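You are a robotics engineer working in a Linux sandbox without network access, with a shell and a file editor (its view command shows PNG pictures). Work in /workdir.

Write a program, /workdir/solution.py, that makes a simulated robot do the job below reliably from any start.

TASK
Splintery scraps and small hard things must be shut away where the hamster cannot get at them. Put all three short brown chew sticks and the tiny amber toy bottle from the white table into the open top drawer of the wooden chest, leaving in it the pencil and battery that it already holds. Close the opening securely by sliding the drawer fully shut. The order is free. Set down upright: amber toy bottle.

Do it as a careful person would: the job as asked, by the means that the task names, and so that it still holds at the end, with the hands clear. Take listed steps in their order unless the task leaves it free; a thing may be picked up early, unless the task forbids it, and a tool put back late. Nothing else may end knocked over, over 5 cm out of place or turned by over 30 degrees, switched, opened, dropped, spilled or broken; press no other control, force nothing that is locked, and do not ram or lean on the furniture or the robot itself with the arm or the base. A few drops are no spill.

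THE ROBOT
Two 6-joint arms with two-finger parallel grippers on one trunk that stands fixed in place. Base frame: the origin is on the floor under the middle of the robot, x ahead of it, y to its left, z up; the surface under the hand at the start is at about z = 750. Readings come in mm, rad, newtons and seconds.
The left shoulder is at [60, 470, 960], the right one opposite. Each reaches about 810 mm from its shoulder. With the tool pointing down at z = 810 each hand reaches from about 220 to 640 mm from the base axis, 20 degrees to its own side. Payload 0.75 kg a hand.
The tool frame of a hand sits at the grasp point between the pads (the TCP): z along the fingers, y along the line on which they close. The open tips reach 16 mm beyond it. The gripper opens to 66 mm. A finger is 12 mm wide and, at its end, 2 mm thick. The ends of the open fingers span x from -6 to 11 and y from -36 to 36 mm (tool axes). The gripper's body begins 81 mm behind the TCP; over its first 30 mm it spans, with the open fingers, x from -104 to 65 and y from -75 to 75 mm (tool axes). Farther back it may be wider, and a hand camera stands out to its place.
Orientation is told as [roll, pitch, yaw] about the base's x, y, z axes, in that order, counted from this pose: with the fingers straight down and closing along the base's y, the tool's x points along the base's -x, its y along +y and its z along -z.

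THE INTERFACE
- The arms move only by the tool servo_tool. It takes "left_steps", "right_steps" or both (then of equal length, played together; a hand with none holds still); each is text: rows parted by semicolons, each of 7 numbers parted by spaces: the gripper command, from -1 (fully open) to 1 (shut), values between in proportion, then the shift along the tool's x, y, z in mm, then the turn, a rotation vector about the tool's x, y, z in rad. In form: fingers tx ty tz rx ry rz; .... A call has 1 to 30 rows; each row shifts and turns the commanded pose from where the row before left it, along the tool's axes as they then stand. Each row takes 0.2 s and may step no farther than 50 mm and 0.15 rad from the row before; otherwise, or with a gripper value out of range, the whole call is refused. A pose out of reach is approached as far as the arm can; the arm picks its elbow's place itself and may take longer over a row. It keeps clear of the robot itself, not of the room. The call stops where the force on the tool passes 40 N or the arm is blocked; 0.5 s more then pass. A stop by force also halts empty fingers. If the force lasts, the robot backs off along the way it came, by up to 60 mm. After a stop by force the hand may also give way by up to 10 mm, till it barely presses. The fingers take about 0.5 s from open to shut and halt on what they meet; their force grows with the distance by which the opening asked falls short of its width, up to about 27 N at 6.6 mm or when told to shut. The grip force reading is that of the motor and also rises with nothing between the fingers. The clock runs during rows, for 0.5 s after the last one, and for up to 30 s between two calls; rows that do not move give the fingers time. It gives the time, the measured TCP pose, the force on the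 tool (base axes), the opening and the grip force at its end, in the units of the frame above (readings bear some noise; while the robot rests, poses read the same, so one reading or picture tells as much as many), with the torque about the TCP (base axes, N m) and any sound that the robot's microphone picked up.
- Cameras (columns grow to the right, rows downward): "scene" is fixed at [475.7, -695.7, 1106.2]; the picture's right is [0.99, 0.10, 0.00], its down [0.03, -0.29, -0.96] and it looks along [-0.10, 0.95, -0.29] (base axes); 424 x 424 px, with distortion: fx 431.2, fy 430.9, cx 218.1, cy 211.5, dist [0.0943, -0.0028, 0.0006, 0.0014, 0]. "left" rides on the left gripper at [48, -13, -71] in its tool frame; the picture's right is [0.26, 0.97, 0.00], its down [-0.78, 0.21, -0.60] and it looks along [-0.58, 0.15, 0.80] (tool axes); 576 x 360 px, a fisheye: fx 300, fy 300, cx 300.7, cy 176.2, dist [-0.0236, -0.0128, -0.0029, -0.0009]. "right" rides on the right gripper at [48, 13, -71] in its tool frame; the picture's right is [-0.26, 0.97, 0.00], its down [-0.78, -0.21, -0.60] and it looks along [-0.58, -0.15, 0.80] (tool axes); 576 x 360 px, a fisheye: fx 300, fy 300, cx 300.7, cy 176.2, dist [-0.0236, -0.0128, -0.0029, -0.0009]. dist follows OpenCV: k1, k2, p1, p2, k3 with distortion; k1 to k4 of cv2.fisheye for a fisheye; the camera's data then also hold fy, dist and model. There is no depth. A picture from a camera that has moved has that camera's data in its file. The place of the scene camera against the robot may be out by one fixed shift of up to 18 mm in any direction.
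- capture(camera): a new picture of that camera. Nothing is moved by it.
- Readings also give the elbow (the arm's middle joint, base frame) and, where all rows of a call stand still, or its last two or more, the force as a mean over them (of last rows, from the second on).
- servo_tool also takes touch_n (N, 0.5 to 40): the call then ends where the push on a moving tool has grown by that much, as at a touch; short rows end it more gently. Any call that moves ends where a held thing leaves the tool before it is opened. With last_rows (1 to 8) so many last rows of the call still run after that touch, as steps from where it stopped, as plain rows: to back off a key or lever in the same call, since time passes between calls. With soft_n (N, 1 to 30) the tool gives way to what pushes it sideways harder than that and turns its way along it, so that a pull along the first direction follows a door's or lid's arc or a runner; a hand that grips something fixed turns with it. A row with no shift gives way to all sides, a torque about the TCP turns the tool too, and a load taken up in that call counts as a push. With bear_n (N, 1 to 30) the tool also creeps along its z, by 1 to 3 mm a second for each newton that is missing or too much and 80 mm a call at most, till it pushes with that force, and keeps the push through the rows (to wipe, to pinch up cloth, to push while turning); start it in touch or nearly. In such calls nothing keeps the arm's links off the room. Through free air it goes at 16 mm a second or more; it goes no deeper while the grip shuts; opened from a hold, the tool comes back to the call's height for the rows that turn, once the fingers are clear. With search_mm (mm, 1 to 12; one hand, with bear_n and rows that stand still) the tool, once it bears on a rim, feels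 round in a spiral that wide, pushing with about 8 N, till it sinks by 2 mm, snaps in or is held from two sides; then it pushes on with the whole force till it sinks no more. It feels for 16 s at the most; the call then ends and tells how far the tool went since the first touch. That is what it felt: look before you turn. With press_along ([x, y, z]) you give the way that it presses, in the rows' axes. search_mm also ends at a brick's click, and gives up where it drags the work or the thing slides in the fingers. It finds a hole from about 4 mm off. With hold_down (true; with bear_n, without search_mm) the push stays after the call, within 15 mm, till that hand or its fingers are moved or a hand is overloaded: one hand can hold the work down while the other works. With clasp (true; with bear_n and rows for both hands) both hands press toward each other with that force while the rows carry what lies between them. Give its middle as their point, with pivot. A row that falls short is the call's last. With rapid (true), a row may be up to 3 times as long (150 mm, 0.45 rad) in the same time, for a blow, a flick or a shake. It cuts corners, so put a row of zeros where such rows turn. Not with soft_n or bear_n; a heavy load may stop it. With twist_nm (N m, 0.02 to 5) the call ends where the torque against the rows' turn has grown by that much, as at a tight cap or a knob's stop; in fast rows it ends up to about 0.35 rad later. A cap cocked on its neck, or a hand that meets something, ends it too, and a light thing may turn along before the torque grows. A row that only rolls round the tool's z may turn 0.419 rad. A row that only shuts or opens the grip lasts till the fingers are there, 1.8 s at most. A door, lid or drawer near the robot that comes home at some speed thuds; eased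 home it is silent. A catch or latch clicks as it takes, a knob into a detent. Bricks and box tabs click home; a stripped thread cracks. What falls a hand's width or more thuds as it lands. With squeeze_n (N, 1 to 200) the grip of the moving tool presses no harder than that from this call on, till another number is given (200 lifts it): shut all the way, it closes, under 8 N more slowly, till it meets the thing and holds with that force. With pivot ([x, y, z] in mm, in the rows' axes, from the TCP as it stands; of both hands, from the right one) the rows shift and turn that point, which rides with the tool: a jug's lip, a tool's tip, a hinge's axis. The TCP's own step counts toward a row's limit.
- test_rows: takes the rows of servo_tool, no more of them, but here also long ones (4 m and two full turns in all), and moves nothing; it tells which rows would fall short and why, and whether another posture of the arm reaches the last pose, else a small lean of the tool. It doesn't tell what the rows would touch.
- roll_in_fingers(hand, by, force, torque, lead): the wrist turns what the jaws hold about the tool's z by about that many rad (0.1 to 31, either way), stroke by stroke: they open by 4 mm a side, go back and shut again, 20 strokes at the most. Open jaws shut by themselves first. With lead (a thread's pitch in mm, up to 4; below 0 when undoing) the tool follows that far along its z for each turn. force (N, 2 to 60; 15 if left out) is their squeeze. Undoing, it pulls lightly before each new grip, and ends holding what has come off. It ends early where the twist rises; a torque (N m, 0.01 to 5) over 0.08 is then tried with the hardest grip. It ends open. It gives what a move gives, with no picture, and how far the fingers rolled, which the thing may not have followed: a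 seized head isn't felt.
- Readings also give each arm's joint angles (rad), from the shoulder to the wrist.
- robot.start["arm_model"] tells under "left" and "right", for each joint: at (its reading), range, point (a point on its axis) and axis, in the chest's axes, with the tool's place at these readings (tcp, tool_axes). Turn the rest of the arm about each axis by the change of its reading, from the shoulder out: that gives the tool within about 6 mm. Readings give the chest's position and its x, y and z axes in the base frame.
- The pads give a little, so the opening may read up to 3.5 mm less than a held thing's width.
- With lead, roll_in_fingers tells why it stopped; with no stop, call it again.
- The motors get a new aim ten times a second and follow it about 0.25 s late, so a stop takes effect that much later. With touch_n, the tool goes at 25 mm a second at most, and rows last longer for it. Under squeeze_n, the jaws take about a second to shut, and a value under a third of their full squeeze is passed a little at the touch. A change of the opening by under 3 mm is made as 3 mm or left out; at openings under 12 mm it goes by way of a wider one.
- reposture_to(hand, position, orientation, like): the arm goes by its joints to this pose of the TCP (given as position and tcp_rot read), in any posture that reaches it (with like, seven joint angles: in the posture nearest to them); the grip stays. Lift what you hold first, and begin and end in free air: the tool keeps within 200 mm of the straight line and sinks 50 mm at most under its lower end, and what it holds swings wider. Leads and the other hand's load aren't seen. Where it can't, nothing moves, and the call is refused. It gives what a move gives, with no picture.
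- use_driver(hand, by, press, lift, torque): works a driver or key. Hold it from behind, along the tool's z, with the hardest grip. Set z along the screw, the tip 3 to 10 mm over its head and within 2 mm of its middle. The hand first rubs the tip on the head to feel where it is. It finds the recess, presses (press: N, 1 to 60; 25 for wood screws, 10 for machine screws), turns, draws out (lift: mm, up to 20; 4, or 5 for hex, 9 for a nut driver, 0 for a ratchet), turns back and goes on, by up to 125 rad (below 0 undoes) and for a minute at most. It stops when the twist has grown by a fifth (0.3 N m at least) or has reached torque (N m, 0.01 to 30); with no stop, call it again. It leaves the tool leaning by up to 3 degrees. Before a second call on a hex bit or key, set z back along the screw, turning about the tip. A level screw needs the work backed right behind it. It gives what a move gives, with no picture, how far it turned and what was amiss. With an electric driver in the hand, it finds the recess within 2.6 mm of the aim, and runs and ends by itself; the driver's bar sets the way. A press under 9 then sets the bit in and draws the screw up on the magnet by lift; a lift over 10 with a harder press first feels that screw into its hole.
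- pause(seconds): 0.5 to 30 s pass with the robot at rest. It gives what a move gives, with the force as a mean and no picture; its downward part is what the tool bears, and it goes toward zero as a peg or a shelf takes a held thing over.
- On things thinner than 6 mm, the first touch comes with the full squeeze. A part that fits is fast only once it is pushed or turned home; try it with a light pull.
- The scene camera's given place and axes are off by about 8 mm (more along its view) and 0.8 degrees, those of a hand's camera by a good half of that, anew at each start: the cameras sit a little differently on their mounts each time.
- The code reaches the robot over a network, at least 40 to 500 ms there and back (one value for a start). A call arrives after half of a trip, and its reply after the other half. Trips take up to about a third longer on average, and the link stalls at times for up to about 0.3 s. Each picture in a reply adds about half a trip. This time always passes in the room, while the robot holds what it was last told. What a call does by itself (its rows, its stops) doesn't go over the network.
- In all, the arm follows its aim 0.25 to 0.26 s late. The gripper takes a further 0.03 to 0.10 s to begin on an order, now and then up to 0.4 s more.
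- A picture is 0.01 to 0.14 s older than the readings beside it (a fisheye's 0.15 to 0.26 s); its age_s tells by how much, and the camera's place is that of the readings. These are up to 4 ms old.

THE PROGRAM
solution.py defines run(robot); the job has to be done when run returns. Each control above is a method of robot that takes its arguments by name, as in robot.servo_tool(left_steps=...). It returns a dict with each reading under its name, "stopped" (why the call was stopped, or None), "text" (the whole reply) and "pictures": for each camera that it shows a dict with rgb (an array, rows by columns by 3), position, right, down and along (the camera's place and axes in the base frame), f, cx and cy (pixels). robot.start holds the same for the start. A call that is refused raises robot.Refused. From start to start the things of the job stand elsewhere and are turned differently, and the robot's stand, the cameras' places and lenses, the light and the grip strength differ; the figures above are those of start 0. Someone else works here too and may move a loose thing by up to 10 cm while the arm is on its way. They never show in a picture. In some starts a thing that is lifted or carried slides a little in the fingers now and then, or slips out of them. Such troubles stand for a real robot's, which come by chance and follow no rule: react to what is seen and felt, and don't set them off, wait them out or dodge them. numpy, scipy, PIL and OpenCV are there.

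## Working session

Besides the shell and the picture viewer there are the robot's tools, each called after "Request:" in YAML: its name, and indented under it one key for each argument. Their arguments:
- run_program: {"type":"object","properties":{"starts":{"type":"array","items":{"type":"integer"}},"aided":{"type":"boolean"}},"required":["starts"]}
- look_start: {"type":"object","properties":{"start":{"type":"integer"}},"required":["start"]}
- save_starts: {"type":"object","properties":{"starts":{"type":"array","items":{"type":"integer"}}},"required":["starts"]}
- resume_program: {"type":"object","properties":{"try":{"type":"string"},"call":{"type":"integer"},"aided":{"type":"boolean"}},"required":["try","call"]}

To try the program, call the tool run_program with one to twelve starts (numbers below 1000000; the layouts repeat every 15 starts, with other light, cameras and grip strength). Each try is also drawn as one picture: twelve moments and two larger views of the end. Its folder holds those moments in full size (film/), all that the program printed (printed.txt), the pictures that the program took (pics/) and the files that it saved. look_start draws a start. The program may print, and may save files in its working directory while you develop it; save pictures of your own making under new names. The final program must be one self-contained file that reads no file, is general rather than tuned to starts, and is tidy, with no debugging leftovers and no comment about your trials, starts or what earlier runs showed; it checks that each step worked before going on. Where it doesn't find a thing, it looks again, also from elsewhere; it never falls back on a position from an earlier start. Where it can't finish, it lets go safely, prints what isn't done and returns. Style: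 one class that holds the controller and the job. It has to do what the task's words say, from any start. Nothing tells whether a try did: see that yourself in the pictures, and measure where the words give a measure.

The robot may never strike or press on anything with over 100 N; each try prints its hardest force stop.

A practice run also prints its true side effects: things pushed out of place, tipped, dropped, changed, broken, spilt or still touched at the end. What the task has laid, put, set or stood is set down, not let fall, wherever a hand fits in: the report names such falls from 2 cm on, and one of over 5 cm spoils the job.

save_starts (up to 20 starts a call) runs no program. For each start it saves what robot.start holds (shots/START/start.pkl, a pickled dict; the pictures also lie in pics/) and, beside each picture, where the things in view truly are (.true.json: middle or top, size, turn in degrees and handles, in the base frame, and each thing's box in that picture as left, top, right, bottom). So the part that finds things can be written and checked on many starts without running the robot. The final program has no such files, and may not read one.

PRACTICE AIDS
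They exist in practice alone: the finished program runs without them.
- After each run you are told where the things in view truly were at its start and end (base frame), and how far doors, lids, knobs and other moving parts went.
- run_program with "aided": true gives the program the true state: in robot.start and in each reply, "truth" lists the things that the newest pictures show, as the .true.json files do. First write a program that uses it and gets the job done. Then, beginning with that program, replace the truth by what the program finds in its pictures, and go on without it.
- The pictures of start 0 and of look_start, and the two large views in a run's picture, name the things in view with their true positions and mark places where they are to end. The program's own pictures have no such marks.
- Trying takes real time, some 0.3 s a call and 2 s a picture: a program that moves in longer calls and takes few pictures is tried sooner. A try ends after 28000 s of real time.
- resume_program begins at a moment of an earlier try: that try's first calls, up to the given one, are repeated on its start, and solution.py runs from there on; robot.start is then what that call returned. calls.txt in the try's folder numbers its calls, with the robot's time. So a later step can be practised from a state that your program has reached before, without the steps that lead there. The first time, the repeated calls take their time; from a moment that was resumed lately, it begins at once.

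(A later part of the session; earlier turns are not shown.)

```bash
cd /workdir; cat -n src/c_see.py
```

```text
     1	    # Seeing.
     2	
     3	    def view_of(self, hand, picture):
     4	        """A hand camera's picture, white-balanced and sorted into what each pixel shows."""
     5	        arm = self.arms[hand]
     6	        axes = self.picture_axes(picture) @ np.linalg.inv(arm.mount[1])
     7	        view = SimpleNamespace(hand=hand, lens=picture,
     8	                               joints=self.joints_for(hand, picture["position"] - axes @ arm.mount[0], axes))
     9	        image = cv2.GaussianBlur(picture["rgb"].astype(np.float32), (0, 0), 0.7)
    10	        low, high = image.min(2), image.max(2)
    11	        bright = np.percentile(low, 95)
    12	        white = (low > 0.55 * bright) & (high < 250) & (low > 0.6 * high)
    13	        if white.sum() > 500:
    14	            cast = np.median(image[white], axis=0)
    15	            image *= cast.mean() / cast
    16	        red, green, view.blue = image.transpose(2, 0, 1)
    17	        low, high = image.min(2), image.max(2)
    18	        hue = (green - view.blue) / np.maximum(red - view.blue, 1)
    19	        view.warmth = (red - view.blue) / (red + view.blue + 20)
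    20	        view.brown = (view.warmth > 0.2) & (hue > 0.3) & (hue < 0.72)
    21	        view.plain = (high - low < 0.13 * (high + low + 20)) & (low > 0.17 * bright)
    22	        view.hue, view.light = hue, high / bright
    23	        view.dark = (view.light < 0.18) | ((view.light < 0.4) & (view.warmth < 0.24))
    24	        # The fingers are what is dark in picture after picture.
    25	        arm.darks = arm.darks[-7:] + [view.dark]
    26	        view.fingers = cv2.morphologyEx((np.mean(arm.darks, 0) > 0.7).astype(np.uint8), cv2.MORPH_OPEN, np.ones((3, 3)))
    27	        view.open = cv2.dilate(view.fingers, np.ones((5, 5))) == 0
    28	        return view
    29	
    30	    def see_fingertips(self, view):
    31	        """Finds how the camera sits on the hand from the corners of the open fingertips, once."""
    32	        arm = self.arms[view.hand]
    33	
    34	        def expected(values):
    35	            shift, turn = self.mount(view.hand, values)
    36	            return project(view.lens, (TIP_CORNERS - shift) @ turn)
    37	
    38	        count, parts, stats, _ = cv2.connectedComponentsWithStats(view.fingers)
    39	        pixels = np.argwhere((parts > 0) & (stats[:, cv2.CC_STAT_AREA] > 5000)[parts])[:, ::-1]
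    40	        corners = []
    41	        for inward, guess in zip((0.6, -0.6), expected(self.estimate[0])):
    42	            near = pixels[np.linalg.norm(pixels - guess, axis=1) < 70]
    43	            if not len(near):
    44	                return
    45	            u, v = near[np.argmax(near @ [inward, -1])]
    46	            if np.linalg.norm([u, v] - guess) > 60 or (view.light[v - 10:v + 11, u - 10:u + 11] > 0.45).mean() < 0.6:
    47	                return
    48	            corners.append([u, v])
    49	        estimate, surprise = updated(self.estimate, lambda values: (expected(values) - corners).ravel(), arm.errors, 1.5)
    50	        if surprise < 30:
    51	            self.estimate, arm.tips_seen = estimate, True
    52	
    53	    def laid_out(self, view, height, *images, slant=1.6):
    54	        """Images as they lie on the map at a height; the first result tells where the view reaches."""
    55	        points = np.dstack([GRID, np.full(GRID.shape[:2], height)])
    56	        pixels = pixels_of(view, points)
    57	        seen = sampled(view.open, pixels) > 0.99
    58	        seen &= np.linalg.norm(GRID - view.position[:2], axis=2) < slant * (view.position[2] - height)
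    59	        return [seen] + [sampled(image, pixels) for image in images]
    60	
    61	    def outline(self, view, corners):
    62	        """Weights that mix a convex body's corners into points along its outline, and the outward normals."""
    63	        pixels = pixels_of(view, corners)
    64	        rays = corners - view.position
    65	        flat = rays / (rays @ rays.mean(0))[:, None] @ np.linalg.svd(rays.mean(0)[None])[2][1:].T
    66	        ring = cv2.convexHull((1e5 * flat).astype(np.float32), returnPoints=False)[:, 0]
    67	        ring = np.r_[ring, ring[0]]
    68	        way = np.r_[0, np.cumsum(np.linalg.norm(np.diff(pixels[ring], axis=0), axis=1))]
    69	        step, part = np.divmod(np.interp((np.arange(56) + 0.5) / 56 * way[-1], way, np.arange(len(ring))), 1)
    70	        first, second = (np.eye(len(corners))[ring[step.astype(int) + k]] for k in (0, 1))
    71	        mix = first + part[:, None] * (second - first)
    72	        on_edge = pixels_of(view, mix @ corners)
    73	        normals = (pixels_of(view, (mix + 0.01 * (second - first)) @ corners) - on_edge) @ [[0, 1], [-1, 0]]
    74	        normals *= np.sign(np.sum(normals * (on_edge - on_edge.mean(0)), axis=1))[:, None]
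    75	        return mix, normals / (np.linalg.norm(normals, axis=1, keepdims=True) + 1e-12)
    76	
    77	    def edges(self, view, pixels, normals, reach):
    78	        """How far along the normals the picture turns from brown to plain, and where it does so at all."""
    79	        steps = np.arange(-np.ceil(reach) - 3, np.ceil(reach) + 3.1, 0.5)
    80	        line = pixels[:, None] + steps[:, None] * normals[:, None]
    81	        blue, warmth, light, free = (sampled(image, line) for image in (view.blue, view.warmth, view.light, view.open))
    82	        rise = (blue[:, 8:-4] - blue[:, 4:-8]) / (blue[:, 8:-4] + blue[:, 4:-8] + 120)
    83	        inside = np.maximum(warmth, 0.5 - 1.5 * light)
    84	        score = rise * np.clip((inside[:, 2:-10] - warmth[:, 12:] - 0.05) / 0.15, 0, 1) * (free[:, 12:] > 0.99)
    85	        best = score.argmax(1)
    86	        near = score ** 2 * (np.abs(np.arange(score.shape[1]) - best[:, None]) <= 2) + 1e-12
    87	        return near @ steps[6:-6] / near.sum(1), score.max(1) > 0.04
    88	
    89	    def fit_shape(self, view, shape, level, guess):
    90	        """Fits a shape's outline to the picture, beginning at guess (x, y, yaw)."""
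    91	        model = SHAPES[shape]
    92	        corners, keys = model.corners, model.keys
    93	        ray = placed(keys.mean(0), guess, LEVELS[level]) - view.position
    94	        scale = view.lens["f"] / np.linalg.norm(ray)
    95	
    96	        def body(points, values):
    97	            return placed(points, values, LEVELS[level]) + values[3] * ray
    98	
    99	        values = np.r_[guess, 0, 0]
   100	        spread = np.diag([20, 20, 0.5, 0.12, 0.7]) ** 2
   101	        for reach in (7, 5, 3, 2, 2):
   102	            mix, normals = self.outline(view, body(corners, values))
   103	            pixels = pixels_of(view, body(mix @ corners, values))
   104	            offsets, found = self.edges(view, pixels, normals, max(reach * scale, 2.5))
   105	            tolerance = max(1.0, 0.8 * scale)
   106	            trust = found / np.hypot(1, (offsets - values[4]) / (tolerance * max(reach - 1, 1)))
   107	
   108	            def misfit(trial):
   109	                moved = pixels_of(view, body(mix @ corners, trial)) - pixels
   110	                return trust * (np.sum(moved * normals, axis=1) + trial[4] - offsets)
   111	
   112	            good = found & (np.abs(offsets - values[4]) < tolerance)
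   113	            values = updated((np.r_[values[:3], 0, 0], spread), misfit, range(5), 0.8)[0][0]
   114	        along = (mix @ corners)[:, 0]
   115	        ends = min(found[along < along.min() + 3].mean(), found[along > along.max() - 3].mean())
   116	        inner = pixels_of(view, body(0.5 * (corners + keys.mean(0)), values))[None]
   117	        hue, warmth = (np.median(sampled(image, inner)) for image in (view.hue, view.warmth))
   118	        centre = body(keys.mean(0), values) - view.position
   119	        apart = sampled(view.plain, (pixels + 5 * max(scale, 1) * normals)[None]).mean()
   120	        sound = (good.mean() > 0.65 and ends > 0.55 and abs(values[3]) < 0.27 and abs(values[4]) < 2
   121	                 and model.hue[0] < hue < model.hue[1] and warmth > model.warmth and hue + warmth > model.glow
   122	                 and apart > model.apart)
   123	        error = np.where(found, np.minimum(np.abs(offsets - values[4]) / tolerance, 1.5), 1.5)
   124	        return SimpleNamespace(
   125	            shape=shape, kind=model.kind, level=level, sound=sound, sighted=0, setbacks=0,
   126	            pose=np.r_[(view.position + centre * ray[2] / centre[2])[:2], values[2]],
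   127	            pixels=pixels_of(view, body(keys, values)), noise=0.5 + 0.3 * scale,
   128	            flaw=error.mean() + 4 * values[3] ** 2)
   129	
   130	    def level_maps(self, view, level):
   131	        """Which cells of a level a view shows, which of them brown and which plain."""
   132	        height = LEVELS[level] + 6
   133	        seen, brown, plain = self.laid_out(view, height, view.brown, view.plain)
   134	        if self.drawer is None:
   135	            seen &= level == "table"
   136	        else:
   137	            # A line of sight has to go in through the drawer's opening, or to pass the drawer by.
   138	            for passing in (height, PANEL_TOP):
   139	                part = (view.position[2] - passing) / (view.position[2] - height)
   140	                x, y = np.moveaxis(relative(view.position[:2] + part * (GRID - view.position[:2]), self.drawer.pose), -1, 0)
   141	                if level == "drawer":
   142	                    seen &= (x > INSIDE_FRONT) & (x < self.drawer.travel - CHEST_OVERHANG) & (abs(y) < INSIDE_HALF_WIDTH)
   143	                else:
   144	                    seen &= (x < -10) | (abs(y) > PANEL_HALF_WIDTH)
   145	        return seen, brown * seen, plain * seen
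   146	
   147	    def sightings(self, view, level):
   148	        """The sticks and bottles that a view shows on a level."""
   149	        seen, brown, plain = self.level_maps(view, level)
   150	        if seen.sum() < 500:
   151	            return []
   152	
   153	        def peaks(core, surround, yaws, least):
   154	            scores = np.array([mean_along(brown, core, yaw) + mean_along(plain, surround, yaw) - 1 for yaw in yaws])
   155	            best = cv2.GaussianBlur(scores.max(0), (0, 0), 1)
   156	            cells = np.argwhere((best > least) & (best == cv2.dilate(best, np.ones((15, 15)))))
   157	            return [np.r_[GRID[i, j], yaws[scores[:, i, j].argmax()]] for i, j in cells]
   158	
   159	        found = []
   160	
   161	        def taken(pose):
   162	            return any(abs(relative(pose, other.pose)[1]) < 9
   163	                       and abs(relative(pose, other.pose)[0]) < SHAPES[other.shape].corners[:, 0].max() + 4
   164	                       for other in found)
   165	
   166	        def keep_best(trials):
   167	            fits = [fit for fit in (self.fit_shape(view, shape, level, pose) for shape, pose in trials) if fit.sound]
   168	            if fits:
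   169	                best = min(fits, key=lambda fit: fit.flaw + 0.12 * (fit.shape == "fallen bottle"))
   170	                if not taken(best.pose):
   171	                    found.append(best)
   172	
   173	        for pose in peaks([[-28, -2, 28, -2], [-28, 2, 28, 2]], outline_of([[-47, -15], [47, -15], [47, 15], [-47, 15]]),
   174	                          np.arange(18) * np.pi / 18, 0.45):
   175	            keep_best([("stick", pose)])
   176	        amber = self.laid_out(view, LEVELS[level] + 6, (view.warmth > 0.33) & (view.hue + view.warmth > 0.85))[1] * brown
   177	        for pose in peaks(outline_of(prism([(3, 0)], 6)[:, :2]), outline_of(prism([(22, 0)], 12)[:, :2]), [0.0], 0.5):
   178	            i, j = cell_of(pose)
   179	            blob = np.argwhere(amber[max(i - 11, 0):i + 12, max(j - 11, 0):j + 12] > 0.5) * CELL
   180	            if len(blob) < 12 or taken(pose):
   181	                continue
   182	            way = np.linalg.eigh(np.cov(blob.T))[1][:, 1]
   183	            middle = GRID[max(i - 11, 0), max(j - 11, 0)] + blob.mean(0)
   184	            keep_best([("bottle", pose)] + [("fallen bottle", np.r_[middle, np.arctan2(way[1], way[0]) + turn])
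   185	                                            for turn in (0, np.pi)])
   186	        return found
   187	
   188	    # Keeping track. The estimate holds both arms' errors, then x, y and yaw of each thing.
   189	
   190	    def keep_things(self, keep):
   191	        slots = np.r_[np.arange(24), [24 + 3 * k + i for k, kept in enumerate(keep) if kept for i in range(3)]].astype(int)
   192	        self.estimate = (self.estimate[0][slots], self.estimate[1][np.ix_(slots, slots)])
   193	        self.things = list(itertools.compress(self.things, keep))
   194	        for thing, pose in zip(self.things, self.estimate[0][24:].reshape(-1, 3)):
   195	            thing.pose = pose
   196	
   197	    def forget(self, thing):
   198	        self.keep_things([other is not thing for other in self.things])
   199	
   200	    def recognise(self, view, found):
   201	        """Takes each sighting as a known thing, a new one or a mistake, whichever fits best with the others."""
   202	        errors, known = self.arms[view.hand].errors, len(self.things)
   203	        values = np.concatenate([self.estimate[0]] + [sighting.pose for sighting in found])
   204	        spread = np.r_[np.zeros(24), np.tile([0.3, 0.3, 0.005], known), np.tile([60, 60, 0.5], len(found))]
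   205	        spread[errors] = ARM_DRIFT
   206	        covariance = np.pad(self.estimate[1], (0, 3 * len(found))) + np.diag(spread ** 2)
   207	        self.things += found
   208	
   209	        def matched(estimate, sighting, k):
   210	            slots = np.arange(3) + 24 + 3 * k
   211	            keys = SHAPES[sighting.shape].keys
   212	            if sighting.shape == "stick" and np.cos(estimate[0][slots[2]] - sighting.pose[2]) < 0:
   213	                keys = keys[::-1]
   214	
   215	            def misfit(trial):
   216	                position, axes = self.camera(view, trial)
   217	                points = placed(keys, trial[slots], LEVELS[sighting.level])
   218	                return (project(view.lens, (points - position) @ axes) - sighting.pixels).ravel()
   219	
   220	            return updated(estimate, misfit, np.r_[errors, slots], sighting.noise)
   221	
   222	        stories = [(0.0, (values, covariance), [])]
   223	        for new, sighting in enumerate(found, known):
   224	            alike = [k for k, thing in enumerate(self.things[:known])
   225	                     if (thing.shape, thing.level) == (sighting.shape, sighting.level)
   226	                     and np.linalg.norm((thing.pose - sighting.pose)[:2]) < 110]
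   227	            longer = []
   228	            for cost, estimate, used in stories:
   229	                longer.append((cost + 45, estimate, used))
   230	                for k in set(alike + [new]) - set(used):
   231	                    better, surprise = matched(estimate, sighting, k)
   232	                    longer.append((cost + surprise + 22 * (k == new), better, used + [k]))
   233	            stories = sorted(longer, key=lambda story: story[0])[:3]
   234	        _, self.estimate, used = stories[0]
   235	        view.things = [self.things[k] for k in used]
   236	        for thing in view.things:
   237	            thing.sighted += 1
   238	        self.keep_things([k < known or k in used for k in range(len(self.things))])
   239	
   240	    def map_view(self, view):
   241	        """Enters where a view shows nothing but known things, and tells which are no longer where they were."""
   242	        view.position, view.axes = self.camera(view, self.estimate[0])
   243	        known = np.zeros(view.open.shape, np.uint8)
   244	        for thing in view.things:
   245	            corners = SHAPES[thing.shape].corners
   246	            corners = placed(corners + 5 * np.sign(corners - corners.mean(0)), thing.pose, LEVELS[thing.level])
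   247	            cv2.fillConvexPoly(known, cv2.convexHull(pixels_of(view, corners).astype(np.int32)), 1)
   248	        gone = []
   249	        for level, clear in self.clear.items():
   250	            seen, _, plain = self.level_maps(view, level)
   251	            _, covered, dark = self.laid_out(view, LEVELS[level] + 6, known, view.dark)
   252	            # What was clear and is now dark lies in the hand's shadow.
   253	            clear[seen] = (plain + covered + dark * clear)[seen] > 0.5
   254	            if level == "table" and self.drawer:
   255	                x, y = np.moveaxis(relative(GRID, self.drawer.pose), -1, 0)
   256	                clear &= (x > TABLE_FRONT) & (y < TABLE_SIDE)
   257	            for thing in self.things:
   258	                if thing.level == level and not among(thing, view.things):
   259	                    body = cell_of(placed(0.7 * SHAPES[thing.shape].corners, thing.pose))
   260	                    empty = seen[cell_of(thing.pose)] and plain[body].mean() > 0.45
   261	                    if empty or any(other.kind == thing.kind and np.linalg.norm((other.pose - thing.pose)[:2]) < 25
   262	                                    and other.level == level for other in view.things):
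   263	                        gone.append(thing)
   264	        return gone
   265	
   266	    def look(self, hand):
   267	        """Takes a picture from where the hand is and brings what is known up to date."""
   268	        view = self.view_of(hand, self.robot.capture(camera=hand)["pictures"][hand])
   269	        if not self.arms[hand].tips_seen:
   270	            self.see_fingertips(view)
   271	        view.position, view.axes = self.camera(view, self.estimate[0])
   272	        self.recognise(view, [sighting for level in LEVELS for sighting in self.sightings(view, level)])
   273	        for thing in self.map_view(view):
   274	            self.forget(thing)
   275	        return view
   276	
   277	    def locate_drawer(self, views):
   278	        """Finds the drawer by the top edges of its front panel and side walls, and how far in the chest begins."""
   279	        slope, tints = [], []
   280	        for view in views:
   281	            view.position, view.axes = self.camera(view, self.estimate[0])
   282	            seen, plain = self.laid_out(view, PANEL_TOP, view.plain, slant=2.0)
   283	            tints.append(seen * (1 - 2 * plain))
   284	            layers = {}
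   285	            for height, brightness in ((RIM_TOP, 1), (PANEL_TOP, 1), (CHEST_TOP - 18, -1)):
   286	                white = brightness * np.log(view.blue + 25) - 3 * view.warmth
   287	                seen, layer = self.laid_out(view, height, white, slant=2.0)
   288	                rise = np.dstack(np.gradient(cv2.GaussianBlur(layer, (0, 0), 0.8)))
   289	                rise /= np.linalg.norm(rise, axis=2, keepdims=True) + 0.06
   290	                layers[height] = rise * cv2.erode(seen.astype(np.uint8), np.ones((5, 5)))[..., None]
   291	            slope.append(layers)
   292	        wood = np.mean(tints, 0)
   293	
   294	        def edge(height, yaw, inward, lines, blur):
   295	            way = (about(2, yaw)[:2, :2] @ inward).astype(np.float32)
   296	            layer = np.mean([layers[height] @ way for layers in slope], 0)
   297	            layer = cv2.GaussianBlur(cv2.dilate(layer, np.ones((blur, blur))), (0, 0), 0.8)
   298	            return mean_along(layer, lines, yaw)
   299	
   300	        def fit(yaw, blur):
   301	            side = INSIDE_HALF_WIDTH + WALL
   302	            signs = [(mean_along(wood, [9, -side, 9, side], yaw) - mean_along(wood, [32, -140, 32, 140], yaw)) / 2,
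   303	                     edge(PANEL_TOP, yaw, [1, 0], [[x, -side, x, side] for x in (0, PANEL_THICKNESS)], blur),
   304	                     edge(RIM_TOP, yaw, [0, -1], [INSIDE_FRONT, side, 220, side], blur),
   305	                     edge(RIM_TOP, yaw, [0, 1], [INSIDE_FRONT, -side, 220, -side], blur)]
   306	            score = np.prod([np.maximum(sign, 0) + 0.1 for sign in signs], 0) ** (1 / 4) - 0.1
   307	            cell = np.unravel_index(score.argmax(), score.shape)
   308	            return score[cell], np.r_[GRID[cell], yaw]
   309	
   310	        score, pose = max((fit(yaw, 3) for yaw in np.radians(np.arange(-20, 21, 2))), key=lambda pair: pair[0])
   311	        pose = max((fit(pose[2] + turn, 1) for turn in np.radians(np.arange(-2, 2.1, 0.5))), key=lambda pair: pair[0])[1]
   312	        depths = np.arange(200.0, 380.0)
   313	        chest = edge(CHEST_TOP - 18, pose[2], [-1, 0], [0, -120, 0, 120], 1)
   314	        chest = chest[cell_of(placed(np.outer(depths, [1, 0, 0]), pose))]
   315	        return SimpleNamespace(pose=pose, travel=depths[chest.argmax()] + CHEST_OVERHANG, score=score, clicked=False)
   316	
```

```bash
cd /workdir; cat -n src/f_job.py
```

```text
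     1	
     2	    # Finding things.
     3	
     4	    def look_at(self, hand, target, height, yaw):
     5	        self.make_way(hand)
     6	        self.travel(hand, *self.viewpoint(hand, target, height, yaw))
     7	        self.arms[hand].opening = WIDE
     8	        self.send(hand, np.zeros((3, 6)))
     9	        return self.look(hand)
    10	
    11	    def look_round(self, hand, spot, level, sights):
    12	        """Looks at a spot from each (height, turn from the shoulder's line) that the hand can get to."""
    13	        x, y = spot - self.arms[hand].shoulder[:2]
    14	        views = []
    15	        for height, turn in sights:
    16	            with suppress(Setback):
    17	                views.append(self.look_at(hand, np.r_[spot, LEVELS[level]], height, np.arctan2(y, x) + turn))
    18	        return views
    19	
    20	    def by_drawer(self, x, y, z=0.0):
    21	        return placed([x, y, z], self.drawer.pose)
    22	
    23	    def find_drawer(self):
    24	        """Looks for the open drawer with the left hand; returns the views that show where it is."""
    25	        start = self.tool("left")[0]
    26	        for aside in (0, -150, 150, -300):
    27	            self.drawer = None
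    28	            with suppress(Setback):
    29	                target = np.array([start[0] + 50, start[1] + aside, LEVELS["drawer"]])
    30	                self.drawer = self.locate_drawer([self.look_at("left", target, 340, 0.0)])
    31	                for _ in range(3):
    32	                    rough = self.drawer.pose
    33	                    views = [self.look_at("left", self.by_drawer(x, y, LEVELS["drawer"]), 320, rough[2] + turn)
    34	                             for x, y, turn in ((85, 20, 0.15), (85, -20, -0.35), (210, 0, -0.25))]
    35	                    self.drawer = self.locate_drawer(views)
    36	                    if self.drawer.score > 0.33 and np.linalg.norm((self.drawer.pose - rough)[:2]) < 30:
    37	                        return views
    38	        self.drawer = None
    39	        raise Setback("the open drawer was not found")
    40	
    41	    def search(self, level, at_least, turn=0.0):
    42	        """Looks over a level, from more and more places until all wanted things are known."""
    43	        views = []
    44	        for x, y in SEARCH[level]:
    45	            if len(views) >= at_least and not self.missing(self.things):
    46	                break
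    47	            spot = self.by_drawer(x, y)[:2]
    48	            views += self.look_round("left" if level == "drawer" or spot[1] > 0 else "right", spot, level, [(250, turn)])
    49	        return views
    50	
    51	    def survey(self):
    52	        """Finds the drawer and the things. Seeing the same things from several sides shows each arm's errors."""
    53	        drawer_views = self.find_drawer()
    54	        views = drawer_views + self.search("drawer", 2) + self.search("table", 2)
    55	        for hand in HANDS[::-1]:
    56	            spots = sorted((thing.pose[:2] for thing in self.things),
    57	                           key=lambda spot: np.linalg.norm(spot - self.arms[hand].shoulder[:2]))
    58	            if spots:
    59	                views += self.look_round(hand, np.mean(spots[:3], 0), "table", [(250, -0.7), (210, 0), (250, 0.7)])
    60	        self.drawer = self.locate_drawer(drawer_views)
    61	        for clear in self.clear.values():
    62	            clear[:] = False
    63	        for view in views:
    64	            self.map_view(view)
    65	
    66	    def inspect(self, hand, thing, yaw):
    67	        """Looks at a thing from close by; tells whether it is there."""
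    68	        for height, turn in ((160, 0), (190, 0.5), (220, -0.5)):
    69	            view = self.look_at(hand, np.r_[thing.pose[:2], LEVELS[thing.level]], height, yaw + turn)
    70	            if not among(thing, self.things):
    71	                return False
    72	            if among(thing, view.things):
    73	                return True
    74	        if thing.sighted < 3:
    75	            self.forget(thing)
    76	        return among(thing, self.things)
    77	
    78	    @staticmethod
    79	    def missing(things):
    80	        return [kind for kind, count in WANTED.items() if sum(thing.kind == kind for thing in things) < count]
    81	
    82	    def stowed(self):
    83	        return [thing for thing in self.things if thing.level == "drawer" and thing.shape in WANTED]
    84	
    85	    # Moving things.
    86	
    87	    def holds(self, hand):
    88	        return self.arms[hand].opening == 0 and self.readings[hand + "_opening"] > 4
    89	
    90	    def lower(self, hand, position, axes, by_feel, tolerance):
    91	        """Comes down on a position, the last so many mm by feel; tells how far above it the hand comes to rest."""
    92	        self.travel(hand, position + 60 * UP, axes)
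    93	        for height in by_feel + np.array([14, 7, 0]):
    94	            self.move(hand, position + height * UP, axes, 60)
    95	            off = self.tool(hand)[0] - position
    96	            if np.hypot(*off[:2]) < tolerance:
    97	                break
    98	        if np.hypot(*off[:2]) > tolerance + 6:
    99	            raise Setback(f"the {hand} hand does not come down where it should")
   100	        if off[2] > by_feel + 3:
   101	            self.shift(hand, (by_feel - off[2]) * UP, 40)
   102	        return self.touch_down(hand, position[2]) - position[2]
   103	
   104	    def take(self, thing, step):
   105	        hand, axes = step.hand, step.axes
   106	        position = resting(thing.pose[:2], thing.level, axes, step.opening)
   107	        self.set_fingers(hand, step.opening)
   108	        if self.lower(hand, position, axes, 10, 1.5 if thing.shape == "bottle" else 2.5) > 9 + 2 * thing.setbacks:
   109	            raise Setback(f"the fingers came down on something beside the {thing.shape}")
   110	        if abs(axes[2, 1]) > 0.12:
   111	            # The lower finger of a rolled hand leaves the surface as it closes.
   112	            self.set_fingers(hand, 20)
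   113	            self.touch_down(hand, position[2])
   114	        elif thing.shape == "bottle" or thing.setbacks:
   115	            # A finger that slides along the table may catch on its edge.
   116	            self.lift_off(hand)
   117	        if not 7 < self.set_fingers(hand, 0, squeeze_n=SQUEEZE) < 16:
   118	            raise Setback(f"the fingers missed the {thing.shape}")
   119	        self.forget(thing)
   120	
   121	    def put(self, hand, place, axes):
   122	        """Sets the held thing down at a place (shape, level and pose); returns it as it should now lie."""
   123	        self.shift(hand, 50 * UP)
   124	        self.lower(hand, resting(place.pose[:2], place.level, axes, 11), axes, 18, 4)
   125	        if not self.holds(hand):
   126	            raise Setback(f"the {place.shape} slipped out of the fingers")
   127	        self.set_fingers(hand, 36)
   128	        thing = SimpleNamespace(shape=place.shape, kind=SHAPES[place.shape].kind, level=place.level, pose=place.pose,
   129	                                sighted=1, setbacks=0)
   130	        self.things.append(thing)
   131	        self.estimate = (np.r_[self.estimate[0], thing.pose], block_diag(self.estimate[1], np.diag([10, 10, 0.3]) ** 2))
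   132	        return thing
   133	
   134	    def let_go(self, hand):
   135	        """Opens the fingers, lowering first what they may still hold, and lifts the hand clear."""
   136	        if self.holds(hand):
   137	            with suppress(Setback):
   138	                self.touch_down(hand, LEVELS["table"] + TIP)
   139	        self.set_fingers(hand, max(self.arms[hand].opening, 36))
   140	        self.shift(hand, 60 * UP)
   141	
   142	    def transfer(self, thing, hands=HANDS):
   143	        """Brings a thing one step on, and looks at how it then lies."""
   144	        step = self.plan(thing, hands)
   145	        sticks = [other for other in self.stowed() if other.kind == "stick"]
   146	        if step.cramped and step.hand == "right" and sticks and self.spare_moves:
   147	            # What the right hand reaches of the drawer is full: the left hand clears the place last taken.
   148	            self.spare_moves -= 1
   149	            return self.transfer(sticks[-1], ["left"])
   150	        hand = step.hand
   151	        if not self.inspect(hand, thing, step.yaw):
   152	            return
   153	        step = self.plan(thing, [hand])
   154	        try:
   155	            self.take(thing, step)
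   156	            try:
   157	                thing = self.put(hand, step, step.put_axes)
   158	            except Setback:
   159	                if self.holds(hand):
   160	                    self.put(hand, thing, step.axes)
   161	                raise
   162	        finally:
   163	            self.let_go(hand)
   164	        ahead = -step.put_axes[:, 0]
   165	        self.inspect(hand, thing, np.arctan2(ahead[1], ahead[0]))
   166	
   167	    def confirm(self):
   168	        """Looks once more at everything that should be in the drawer; tells whether it all is."""
   169	        sighted = [thing for view in self.search("drawer", 2) for thing in view.things]
   170	        for thing in self.stowed():
   171	            if not among(thing, sighted):
   172	                self.inspect("left", thing, self.drawer.pose[2])
   173	        return not self.missing(self.stowed())
   174	
   175	    def stow(self):
   176	        """Works until all wanted things are in the drawer. The bottle goes first, being easily knocked over."""
   177	        turns, setbacks, searched = 2 * [0.3, -0.4, 0.8, -0.8], 0, False
   178	        for _ in range(40):
   179	            kinds = self.missing(self.stowed())
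   180	            waiting = [thing for thing in self.things if thing.kind in kinds and not among(thing, self.stowed())]
   181	            waiting.sort(key=lambda thing: (thing.setbacks // 2, thing.kind != "bottle", thing.sighted < 2,
   182	                                            np.linalg.norm(thing.pose[:2] - self.arms["left"].shoulder[:2])))
   183	            try:
   184	                if not kinds:
   185	                    if self.confirm():
   186	                        return
   187	                elif self.missing(self.things) and turns and not (waiting and searched):
   188	                    turn, searched = turns.pop(0), True
   189	                    for level in LEVELS:
   190	                        self.search(level, 0, turn)
   191	                elif waiting and setbacks < 12:
   192	                    searched = False
   193	                    self.transfer(waiting[0])
   194	                else:
   195	                    return
   196	            except Setback as setback:
   197	                print("Setback:", setback)
   198	                setbacks += 1
   199	                self.bad_aims.append(self.aim)
   200	                for thing in waiting[:1]:
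   201	                    thing.setbacks += 1
```

```bash
cd /workdir; cat -n src/d_move.py src/e_plan.py
```

```text
     1	
     2	    # Moving. A posture is the joints' true angles: their readings with the estimated offsets.
     3	
     4	    def offsets(self, hand):
     5	        return self.estimate[0][self.arms[hand].errors[:6]]
     6	
     7	    def posture(self, hand):
     8	        return self.joints_for(hand, *self.read_frame(hand)) + self.offsets(hand)
     9	
    10	    def tool(self, hand):
    11	        return self.frame_at(hand, self.posture(hand))
    12	
    13	    def send(self, hand, rows, **options):
    14	        """Plays rows of shifts and turns. Where the arm is stopped or falls short, its command stays there too."""
    15	        arm = self.arms[hand]
    16	        grip = 1 - 2 * arm.opening / WIDE
    17	        for first in range(0, len(rows), 30):
    18	            text = ";".join(" ".join(f"{value:.5f}" for value in (grip, *row)) for row in rows[first:first + 30])
    19	            self.readings = self.robot.servo_tool(**{hand + "_steps": text}, **options)
    20	            stopped = self.readings["stopped"]
    21	            if stopped or "out of reach" in self.readings["text"]:
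    22	                arm.ways = arm.ways * (not stopped)
    23	                joints = self.joints_for(hand, *self.read_frame(hand))
    24	                arm.command = self.frame_at(hand, joints + FRICTION_LAG * arm.ways)
    25	                raise Setback(stopped or f"the {hand} arm fell short")
    26	
    27	    def set_fingers(self, hand, opening, **options):
    28	        self.arms[hand].opening = opening
    29	        self.send(hand, np.zeros((1, 6)), **options)
    30	        return self.readings[hand + "_opening"]
    31	
    32	    def turn_joints(self, hand, change, speed, take_up=True):
    33	        """Turns the joints by so much; one that reverses is told to take up its lag as well."""
    34	        arm = self.arms[hand]
    35	        moving = np.abs(change) > 0.0015
    36	        ways = np.where(moving & take_up, np.sign(change), arm.ways)
    37	        start = self.joints_for(hand, *arm.command)
    38	        goal = start + change * moving + FRICTION_LAG * (ways - arm.ways)
    39	
    40	        def rows_of(count):
    41	            positions, axes = self.frame_at(hand, np.linspace(start, goal, count + 1))
    42	            positions[0], axes[0] = arm.command
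    43	            turns = Rotation.from_matrix(transposed(axes[:-1]) @ axes[1:]).as_rotvec()
    44	            return np.c_[np.einsum("ni,nij->nj", np.diff(positions, axis=0), axes[:-1]), turns]
    45	
    46	        length = 16 * np.linalg.norm(rows_of(16).reshape(-1, 2, 3) * [[1], [300]], axis=2).max()
    47	        rows = rows_of(int(length / (0.2 * speed)) + 1)
    48	        arm.command, arm.ways = self.frame_at(hand, goal), ways
    49	        self.send(hand, rows)
    50	
    51	    def move(self, hand, position, axes, speed, take_up=True):
    52	        self.turn_joints(hand, self.joints_for(hand, position, axes) - self.posture(hand), speed, take_up)
    53	
    54	    def shift(self, hand, way, speed=80, take_up=True):
    55	        position, axes = self.tool(hand)
    56	        self.move(hand, position + way, axes, speed, take_up)
    57	
    58	    def travel(self, hand, position, axes):
    59	        """Goes to a pose, over whatever is in the way."""
    60	        self.aim = (hand, position, axes)
    61	        relief = cv2.dilate(self.relief(), disc(35))
    62	        ends = [self.tool(hand), (position, axes)]
    63	        for height in min(end[0][2] for end in ends) + np.arange(0, 300, 10):
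    64	            stops = [(np.r_[point[:2], max(point[2], height)], turn) for point, turn in ends]
    65	            path = np.linspace(*(self.joints_for(hand, *stop) for stop in stops), 40)
    66	            points = hand_points(*self.frame_at(hand, path), self.arms[hand].opening)
    67	            if (points[..., 2] > np.maximum(relief[cell_of(points)], LEVELS["table"] + 35) + 22).all():
    68	                break
    69	        if height > ends[0][0][2] + 3:
    70	            self.move(hand, *stops[0], 120)
    71	        self.move(hand, *stops[1], 190)
    72	        if np.linalg.norm(self.tool(hand)[0] - stops[1][0]) > 15:
    73	            self.move(hand, *stops[1], 80)
    74	        if height > position[2] + 3:
    75	            self.move(hand, position, axes, 120)
    76	        if np.linalg.norm(self.tool(hand)[0] - position) > 30:
    77	            raise Setback(f"the {hand} hand did not get where it was sent")
    78	
    79	    def touch_down(self, hand, expected):
    80	        """Lowers the hand in small steps until it bears on something, and eases off; tells the TCP's height.
    81	
    82	        Friction alone can hold the arm for some steps, so a halt that comes early has to last longer.
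    83	        """
    84	        stalls, height = 0, self.tool(hand)[0][2]
    85	        likely = min(height - 3.5, expected + 5)
    86	        while stalls < (2 if height < likely else 5):
    87	            if height < expected - 15:
    88	                raise Setback("there is nothing under the hand")
    89	            self.shift(hand, -FEELING_STEP * UP, 30)
    90	            before, height = height, self.tool(hand)[0][2]
    91	            stalls = stalls + 1 if before - height < 0.9 else 0
    92	            if stalls and self.readings[hand + "_ft_force"][2] > FIRM_TOUCH:
    93	                break
    94	        self.shift(hand, (FEELING_STEP * stalls - 1) * UP, 30, take_up=False)
    95	        return height
    96	
    97	    def lift_off(self, hand):
    98	        """Raises the arm from the shoulder until the hand has just left what it rests on."""
    99	        rest = self.tool(hand)[0][2]
   100	        for step in [0.012] + [0.0035] * 14:
   101	            self.turn_joints(hand, step * np.eye(6)[1], 30, take_up=False)
   102	            if self.tool(hand)[0][2] > rest + 1.2:
   103	                break
   104	        self.arms[hand].ways[1] = 1
   105	
   106	    def park(self, hand):
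   107	        position = np.array([300.0, self.arms[hand].shoulder[1], 1030])
   108	        if np.linalg.norm(self.tool(hand)[0] - position) > 40:
   109	            self.travel(hand, position, DOWN)
   110	
   111	    def make_way(self, hand):
   112	        self.park(HANDS[1 - HANDS.index(hand)])
   113	
   114	    # Planning.
   115	
   116	    def relief(self, skip=None):
   117	        """How high the furniture and all things but one stand, on the map."""
   118	        if self.drawer is None:
   119	            return np.full(GRID.shape[:2], CHEST_TOP, np.float32)
   120	        x, y = np.moveaxis(relative(GRID, self.drawer.pose), -1, 0)
   121	        box = (x > 0) & (abs(y) < INSIDE_HALF_WIDTH + WALL)
   122	        parts = [(GRID[..., 0] < STAND_FRONT, STAND_TOP),
   123	                 ((x > -KNOB) & (x < 0) & (abs(y) < KNOB / 2), KNOB_TOP),
   124	                 ((x > 0) & (x < PANEL_THICKNESS) & (abs(y) < PANEL_HALF_WIDTH), PANEL_TOP),
   125	                 (box & ((x < INSIDE_FRONT) | (abs(y) > INSIDE_HALF_WIDTH)), RIM_TOP),
   126	                 ((x > self.drawer.travel - CHEST_OVERHANG) & (y > -CHEST_HALF_WIDTH), CHEST_TOP)]
   127	        relief = cv2.dilate(np.max([part * np.float32(top) for part, top in parts], 0), disc(8))
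   128	        for level, clear in self.clear.items():
   129	            clutter = cv2.morphologyEx(clear.astype(np.uint8), cv2.MORPH_CLOSE, disc(30)) & ~clear
   130	            clutter = cv2.morphologyEx(clutter, cv2.MORPH_OPEN, disc(2))
   131	            relief = np.maximum(relief, clutter * np.float32(LEVELS[level] + 14))
   132	        for thing in self.things:
   133	            if thing is not skip:
   134	                corners = SHAPES[thing.shape].corners * ([2.2, 2.2, 1] if thing.shape == "bottle" else 1)
   135	                cells = np.column_stack(cell_of(placed(corners, thing.pose))[::-1]).astype(np.int32)
   136	                top = LEVELS[thing.level] + corners[:, 2].max()
   137	                relief = np.maximum(relief, cv2.fillConvexPoly(np.zeros_like(relief), cv2.convexHull(cells), top))
   138	        return relief
   139	
   140	    @staticmethod
   141	    def with_gaps(relief):
   142	        return np.dstack([cv2.dilate(relief, disc(beside)) + below for beside, below in GAPS])
   143	
   144	    def strain(self, hand, position, axes, opening, gaps):
   145	        """What speaks against each of these poses: joints near their ends, things near the hand, past setbacks."""
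   146	        joints = self.joints_for(hand, position, axes) - self.offsets(hand)
   147	        within = ((joints > JOINT_LIMITS[0]) & (joints < JOINT_LIMITS[1])).all(-1)
   148	        points = hand_points(position[within], np.broadcast_to(axes, within.shape + (3, 3))[within],
   149	                             np.broadcast_to(opening, within.shape)[within])
   150	        crowding = (gaps[cell_of(points)] > points[..., 2:]).any(1) @ GAP_COSTS
   151	        cost = np.full(within.shape, np.inf)
   152	        cost[within] = crowding
   153	        for bad_hand, bad_position, bad_axes in self.bad_aims:
   154	            alike = np.sum(axes * bad_axes, (-2, -1)) > 1 + 2 * np.cos(0.2)
   155	            cost += 6 * (bad_hand == hand) * alike * (np.linalg.norm((position - bad_position)[..., :2], axis=-1) < 30)
   156	        return cost + 30 * np.maximum(0.8 - joints[..., 2], 0) ** 2 + joints ** 2 @ [0, 0, 0, 0.3, 0, 0.15]
   157	
   158	    def viewpoint(self, hand, target, height, yaw):
   159	        """A pose from which the camera, about so high above a target, sees it between the fingers."""
   160	        mount = self.arms[hand].mount[0]
   161	        turn, pitch, roll, higher = (grid.ravel() for grid in np.meshgrid(
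   162	            np.radians(np.arange(-60, 61, 20)), np.radians(np.arange(-20, 36, 5)), np.radians(np.arange(-30, 31, 7.5)),
   163	            [0, 30, 60, 100]))
   164	        axes = attitude(yaw + turn, pitch, roll)
   165	        ray = axes @ [-0.39, -mount[1] / 100, 0.92]
   166	        position = target + ray * ((height + higher) / ray[:, 2])[:, None] - axes @ mount
   167	        relief = cv2.dilate(np.maximum(self.relief(), LEVELS["table"] + 25), disc(10)) + 12
   168	        cost = self.strain(hand, position, axes, WIDE, self.with_gaps(relief))
   169	        cost += 3 * turn ** 2 + 12 * pitch ** 2 + 14 * roll ** 2 + higher / 25
   170	        best = cost.argmin()
   171	        if cost[best] > GAP_COSTS[0]:
   172	            raise Setback(f"the {hand} hand cannot look there")
   173	        return position[best], axes[best]
   174	
   175	    def spots(self, level, shape, relief):
   176	        """Free places on a level, those nearest the left arm first, and what speaks against each, by a thing's yaw."""
   177	        free = (self.clear[level] & (relief == 0)).astype(np.uint8)
   178	        room = cv2.distanceTransform(free, cv2.DIST_L2, 5) * CELL
   179	        spots = GRID[::10, ::10][room[::10, ::10] > 18]
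   180	        spots = spots[np.argsort(np.linalg.norm(spots - self.arms["left"].shoulder[:2], axis=1))[:200]]
   181	        body = np.linspace(-1, 1, 5)[:, None, None] * SHAPES[shape].keys[-1, 0] * np.c_[np.cos(YAWS), np.sin(YAWS)]
   182	        room = room[cell_of(spots[:, None, None] + body)].min(1)
   183	        cramp = np.where(room > 16, 12 * np.maximum(1 - room / (45 if shape == "bottle" else 33), 0) ** 2, np.inf)
   184	        depth = relative(spots, self.drawer.pose)[:, :1] * (level == "drawer")
   185	        return spots, cramp + (depth / 130) ** 2
   186	
   187	    def grasps(self, hand, thing, gaps):
   188	        """The ways to take a thing. A stick may be met askew; the fingers turn it as they close."""
   189	        skews = {"stick": np.arange(-45, 46, 7.5), "bottle": np.arange(0, 180, 10), "fallen bottle": [-10, 0, 10]}
   190	        rolls = np.arange(-15, 16, 5) if thing.shape == "stick" else [0]
   191	        flip, pitch, skew, roll = (grid.ravel() for grid in np.meshgrid(
   192	            [0, 1], PITCHES, np.radians(skews[thing.shape]), np.radians(rolls)))
   193	        yaw = thing.pose[2] + np.pi * flip + skew
   194	        skew = skew * (thing.shape != "bottle")
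   195	        opening = 25 + (11 + 10 * np.abs(np.sin(skew))) / np.cos(skew)
   196	        axes = attitude(yaw, np.radians(pitch), roll)
   197	        cost = self.strain(hand, resting(thing.pose[:2], thing.level, axes, opening), axes, opening, gaps)
   198	        cost += self.lean_cost(pitch) + 11 * skew ** 2 + 50 * roll ** 2
   199	        return SimpleNamespace(flip=flip, pitch=pitch, yaw=yaw, axes=axes, opening=opening, cost=cost)
   200	
   201	    @staticmethod
   202	    def lean_cost(pitch):
   203	        return (pitch / np.where(pitch > 0, 27, 18)) ** 2
   204	
   205	    def plan(self, thing, hands=HANDS):
   206	        """The best next step for a thing: into the drawer, upright, or to where one of these can be done."""
   207	        relief = self.relief(skip=thing)
   208	        gaps = self.with_gaps(relief)
   209	        axes = attitude(YAWS, np.radians(PITCHES)[:, None, None])
   210	        spots, cramp, rests = {}, {}, {}
   211	        for level in LEVELS:
   212	            spots[level], cramp[level] = self.spots(level, thing.shape, relief)
   213	            if level == thing.level == "drawer":
   214	                cramp[level] += 8 * (np.linalg.norm(spots[level] - thing.pose[:2], axis=1, keepdims=True) < 110)
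   215	            for hand in HANDS:
   216	                position = resting(spots[level][:, None], level, axes, 36)
   217	                rests[hand, level] = dict(zip(PITCHES, self.strain(hand, position, axes, 36, gaps)))
   218	
   219	        def ending(hand, flip, pitch, level, put_pitch, shape, extra=0.0):
   220	            cost = rests[hand, level][put_pitch] + cramp[level] + extra
   221	            if not np.isfinite(cost).any():
   222	                return []
   223	            spot, yaw = np.unravel_index(cost.argmin(), cost.shape)
   224	            return [SimpleNamespace(hand=hand, flip=flip, pitch=pitch, level=level, shape=shape, cost=cost.min(),
   225	                                    cramped=cost.min() > GAP_COSTS[0],
   226	                                    pose=np.r_[spots[level][spot], YAWS[yaw] - np.pi * flip],
   227	                                    put_axes=attitude(YAWS[yaw], np.radians(put_pitch)))]
   228	
   229	        holds = list(itertools.product(HANDS, (0, 1), PITCHES))
   230	        if thing.shape == "fallen bottle":
   231	            steps = [step for hand in HANDS for flip, (pitch, put_pitch) in enumerate(RAISING_PITCHES)
   232	                     for step in ending(hand, flip, pitch, "table", put_pitch, "bottle")]
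   233	        else:
   234	            steps = [step for hold in holds for step in ending(*hold, "drawer", hold[2], thing.shape)]
   235	        half_turn = len(YAWS) // 2
   236	        later = np.full(cramp["table"].shape, np.inf)
   237	        for step in steps:
   238	            cost = np.roll(rests[step.hand, "table"][step.pitch], half_turn * step.flip, 1)
   239	            cost = cost.min(1, keepdims=True) if thing.shape == "bottle" else cost
   240	            later = np.minimum(later, cost + self.lean_cost(step.pitch) + step.cost + RELAY_COST)
   241	        steps += [step for hold in holds for step in ending(
   242	            *hold, "table", hold[2], thing.shape, np.roll(later, half_turn * hold[1], 1))]
   243	
   244	        grasps = {hand: self.grasps(hand, thing, gaps) for hand in hands}
   245	        steps = [step for step in steps if step.hand in hands]
   246	        for step in steps:
   247	            ways = grasps[step.hand]
   248	            cost = np.where((ways.flip == step.flip) & (ways.pitch == step.pitch), ways.cost, np.inf)
   249	            step.cost += cost.min()
   250	            way = cost.argmin()
   251	            step.yaw, step.axes, step.opening = ways.yaw[way], ways.axes[way], ways.opening[way]
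   252	        best = min(steps, key=lambda step: step.cost, default=None)
   253	        if best is None or not np.isfinite(best.cost):
   254	            raise Setback(f"the {thing.shape} is out of reach")
   255	        return best
```

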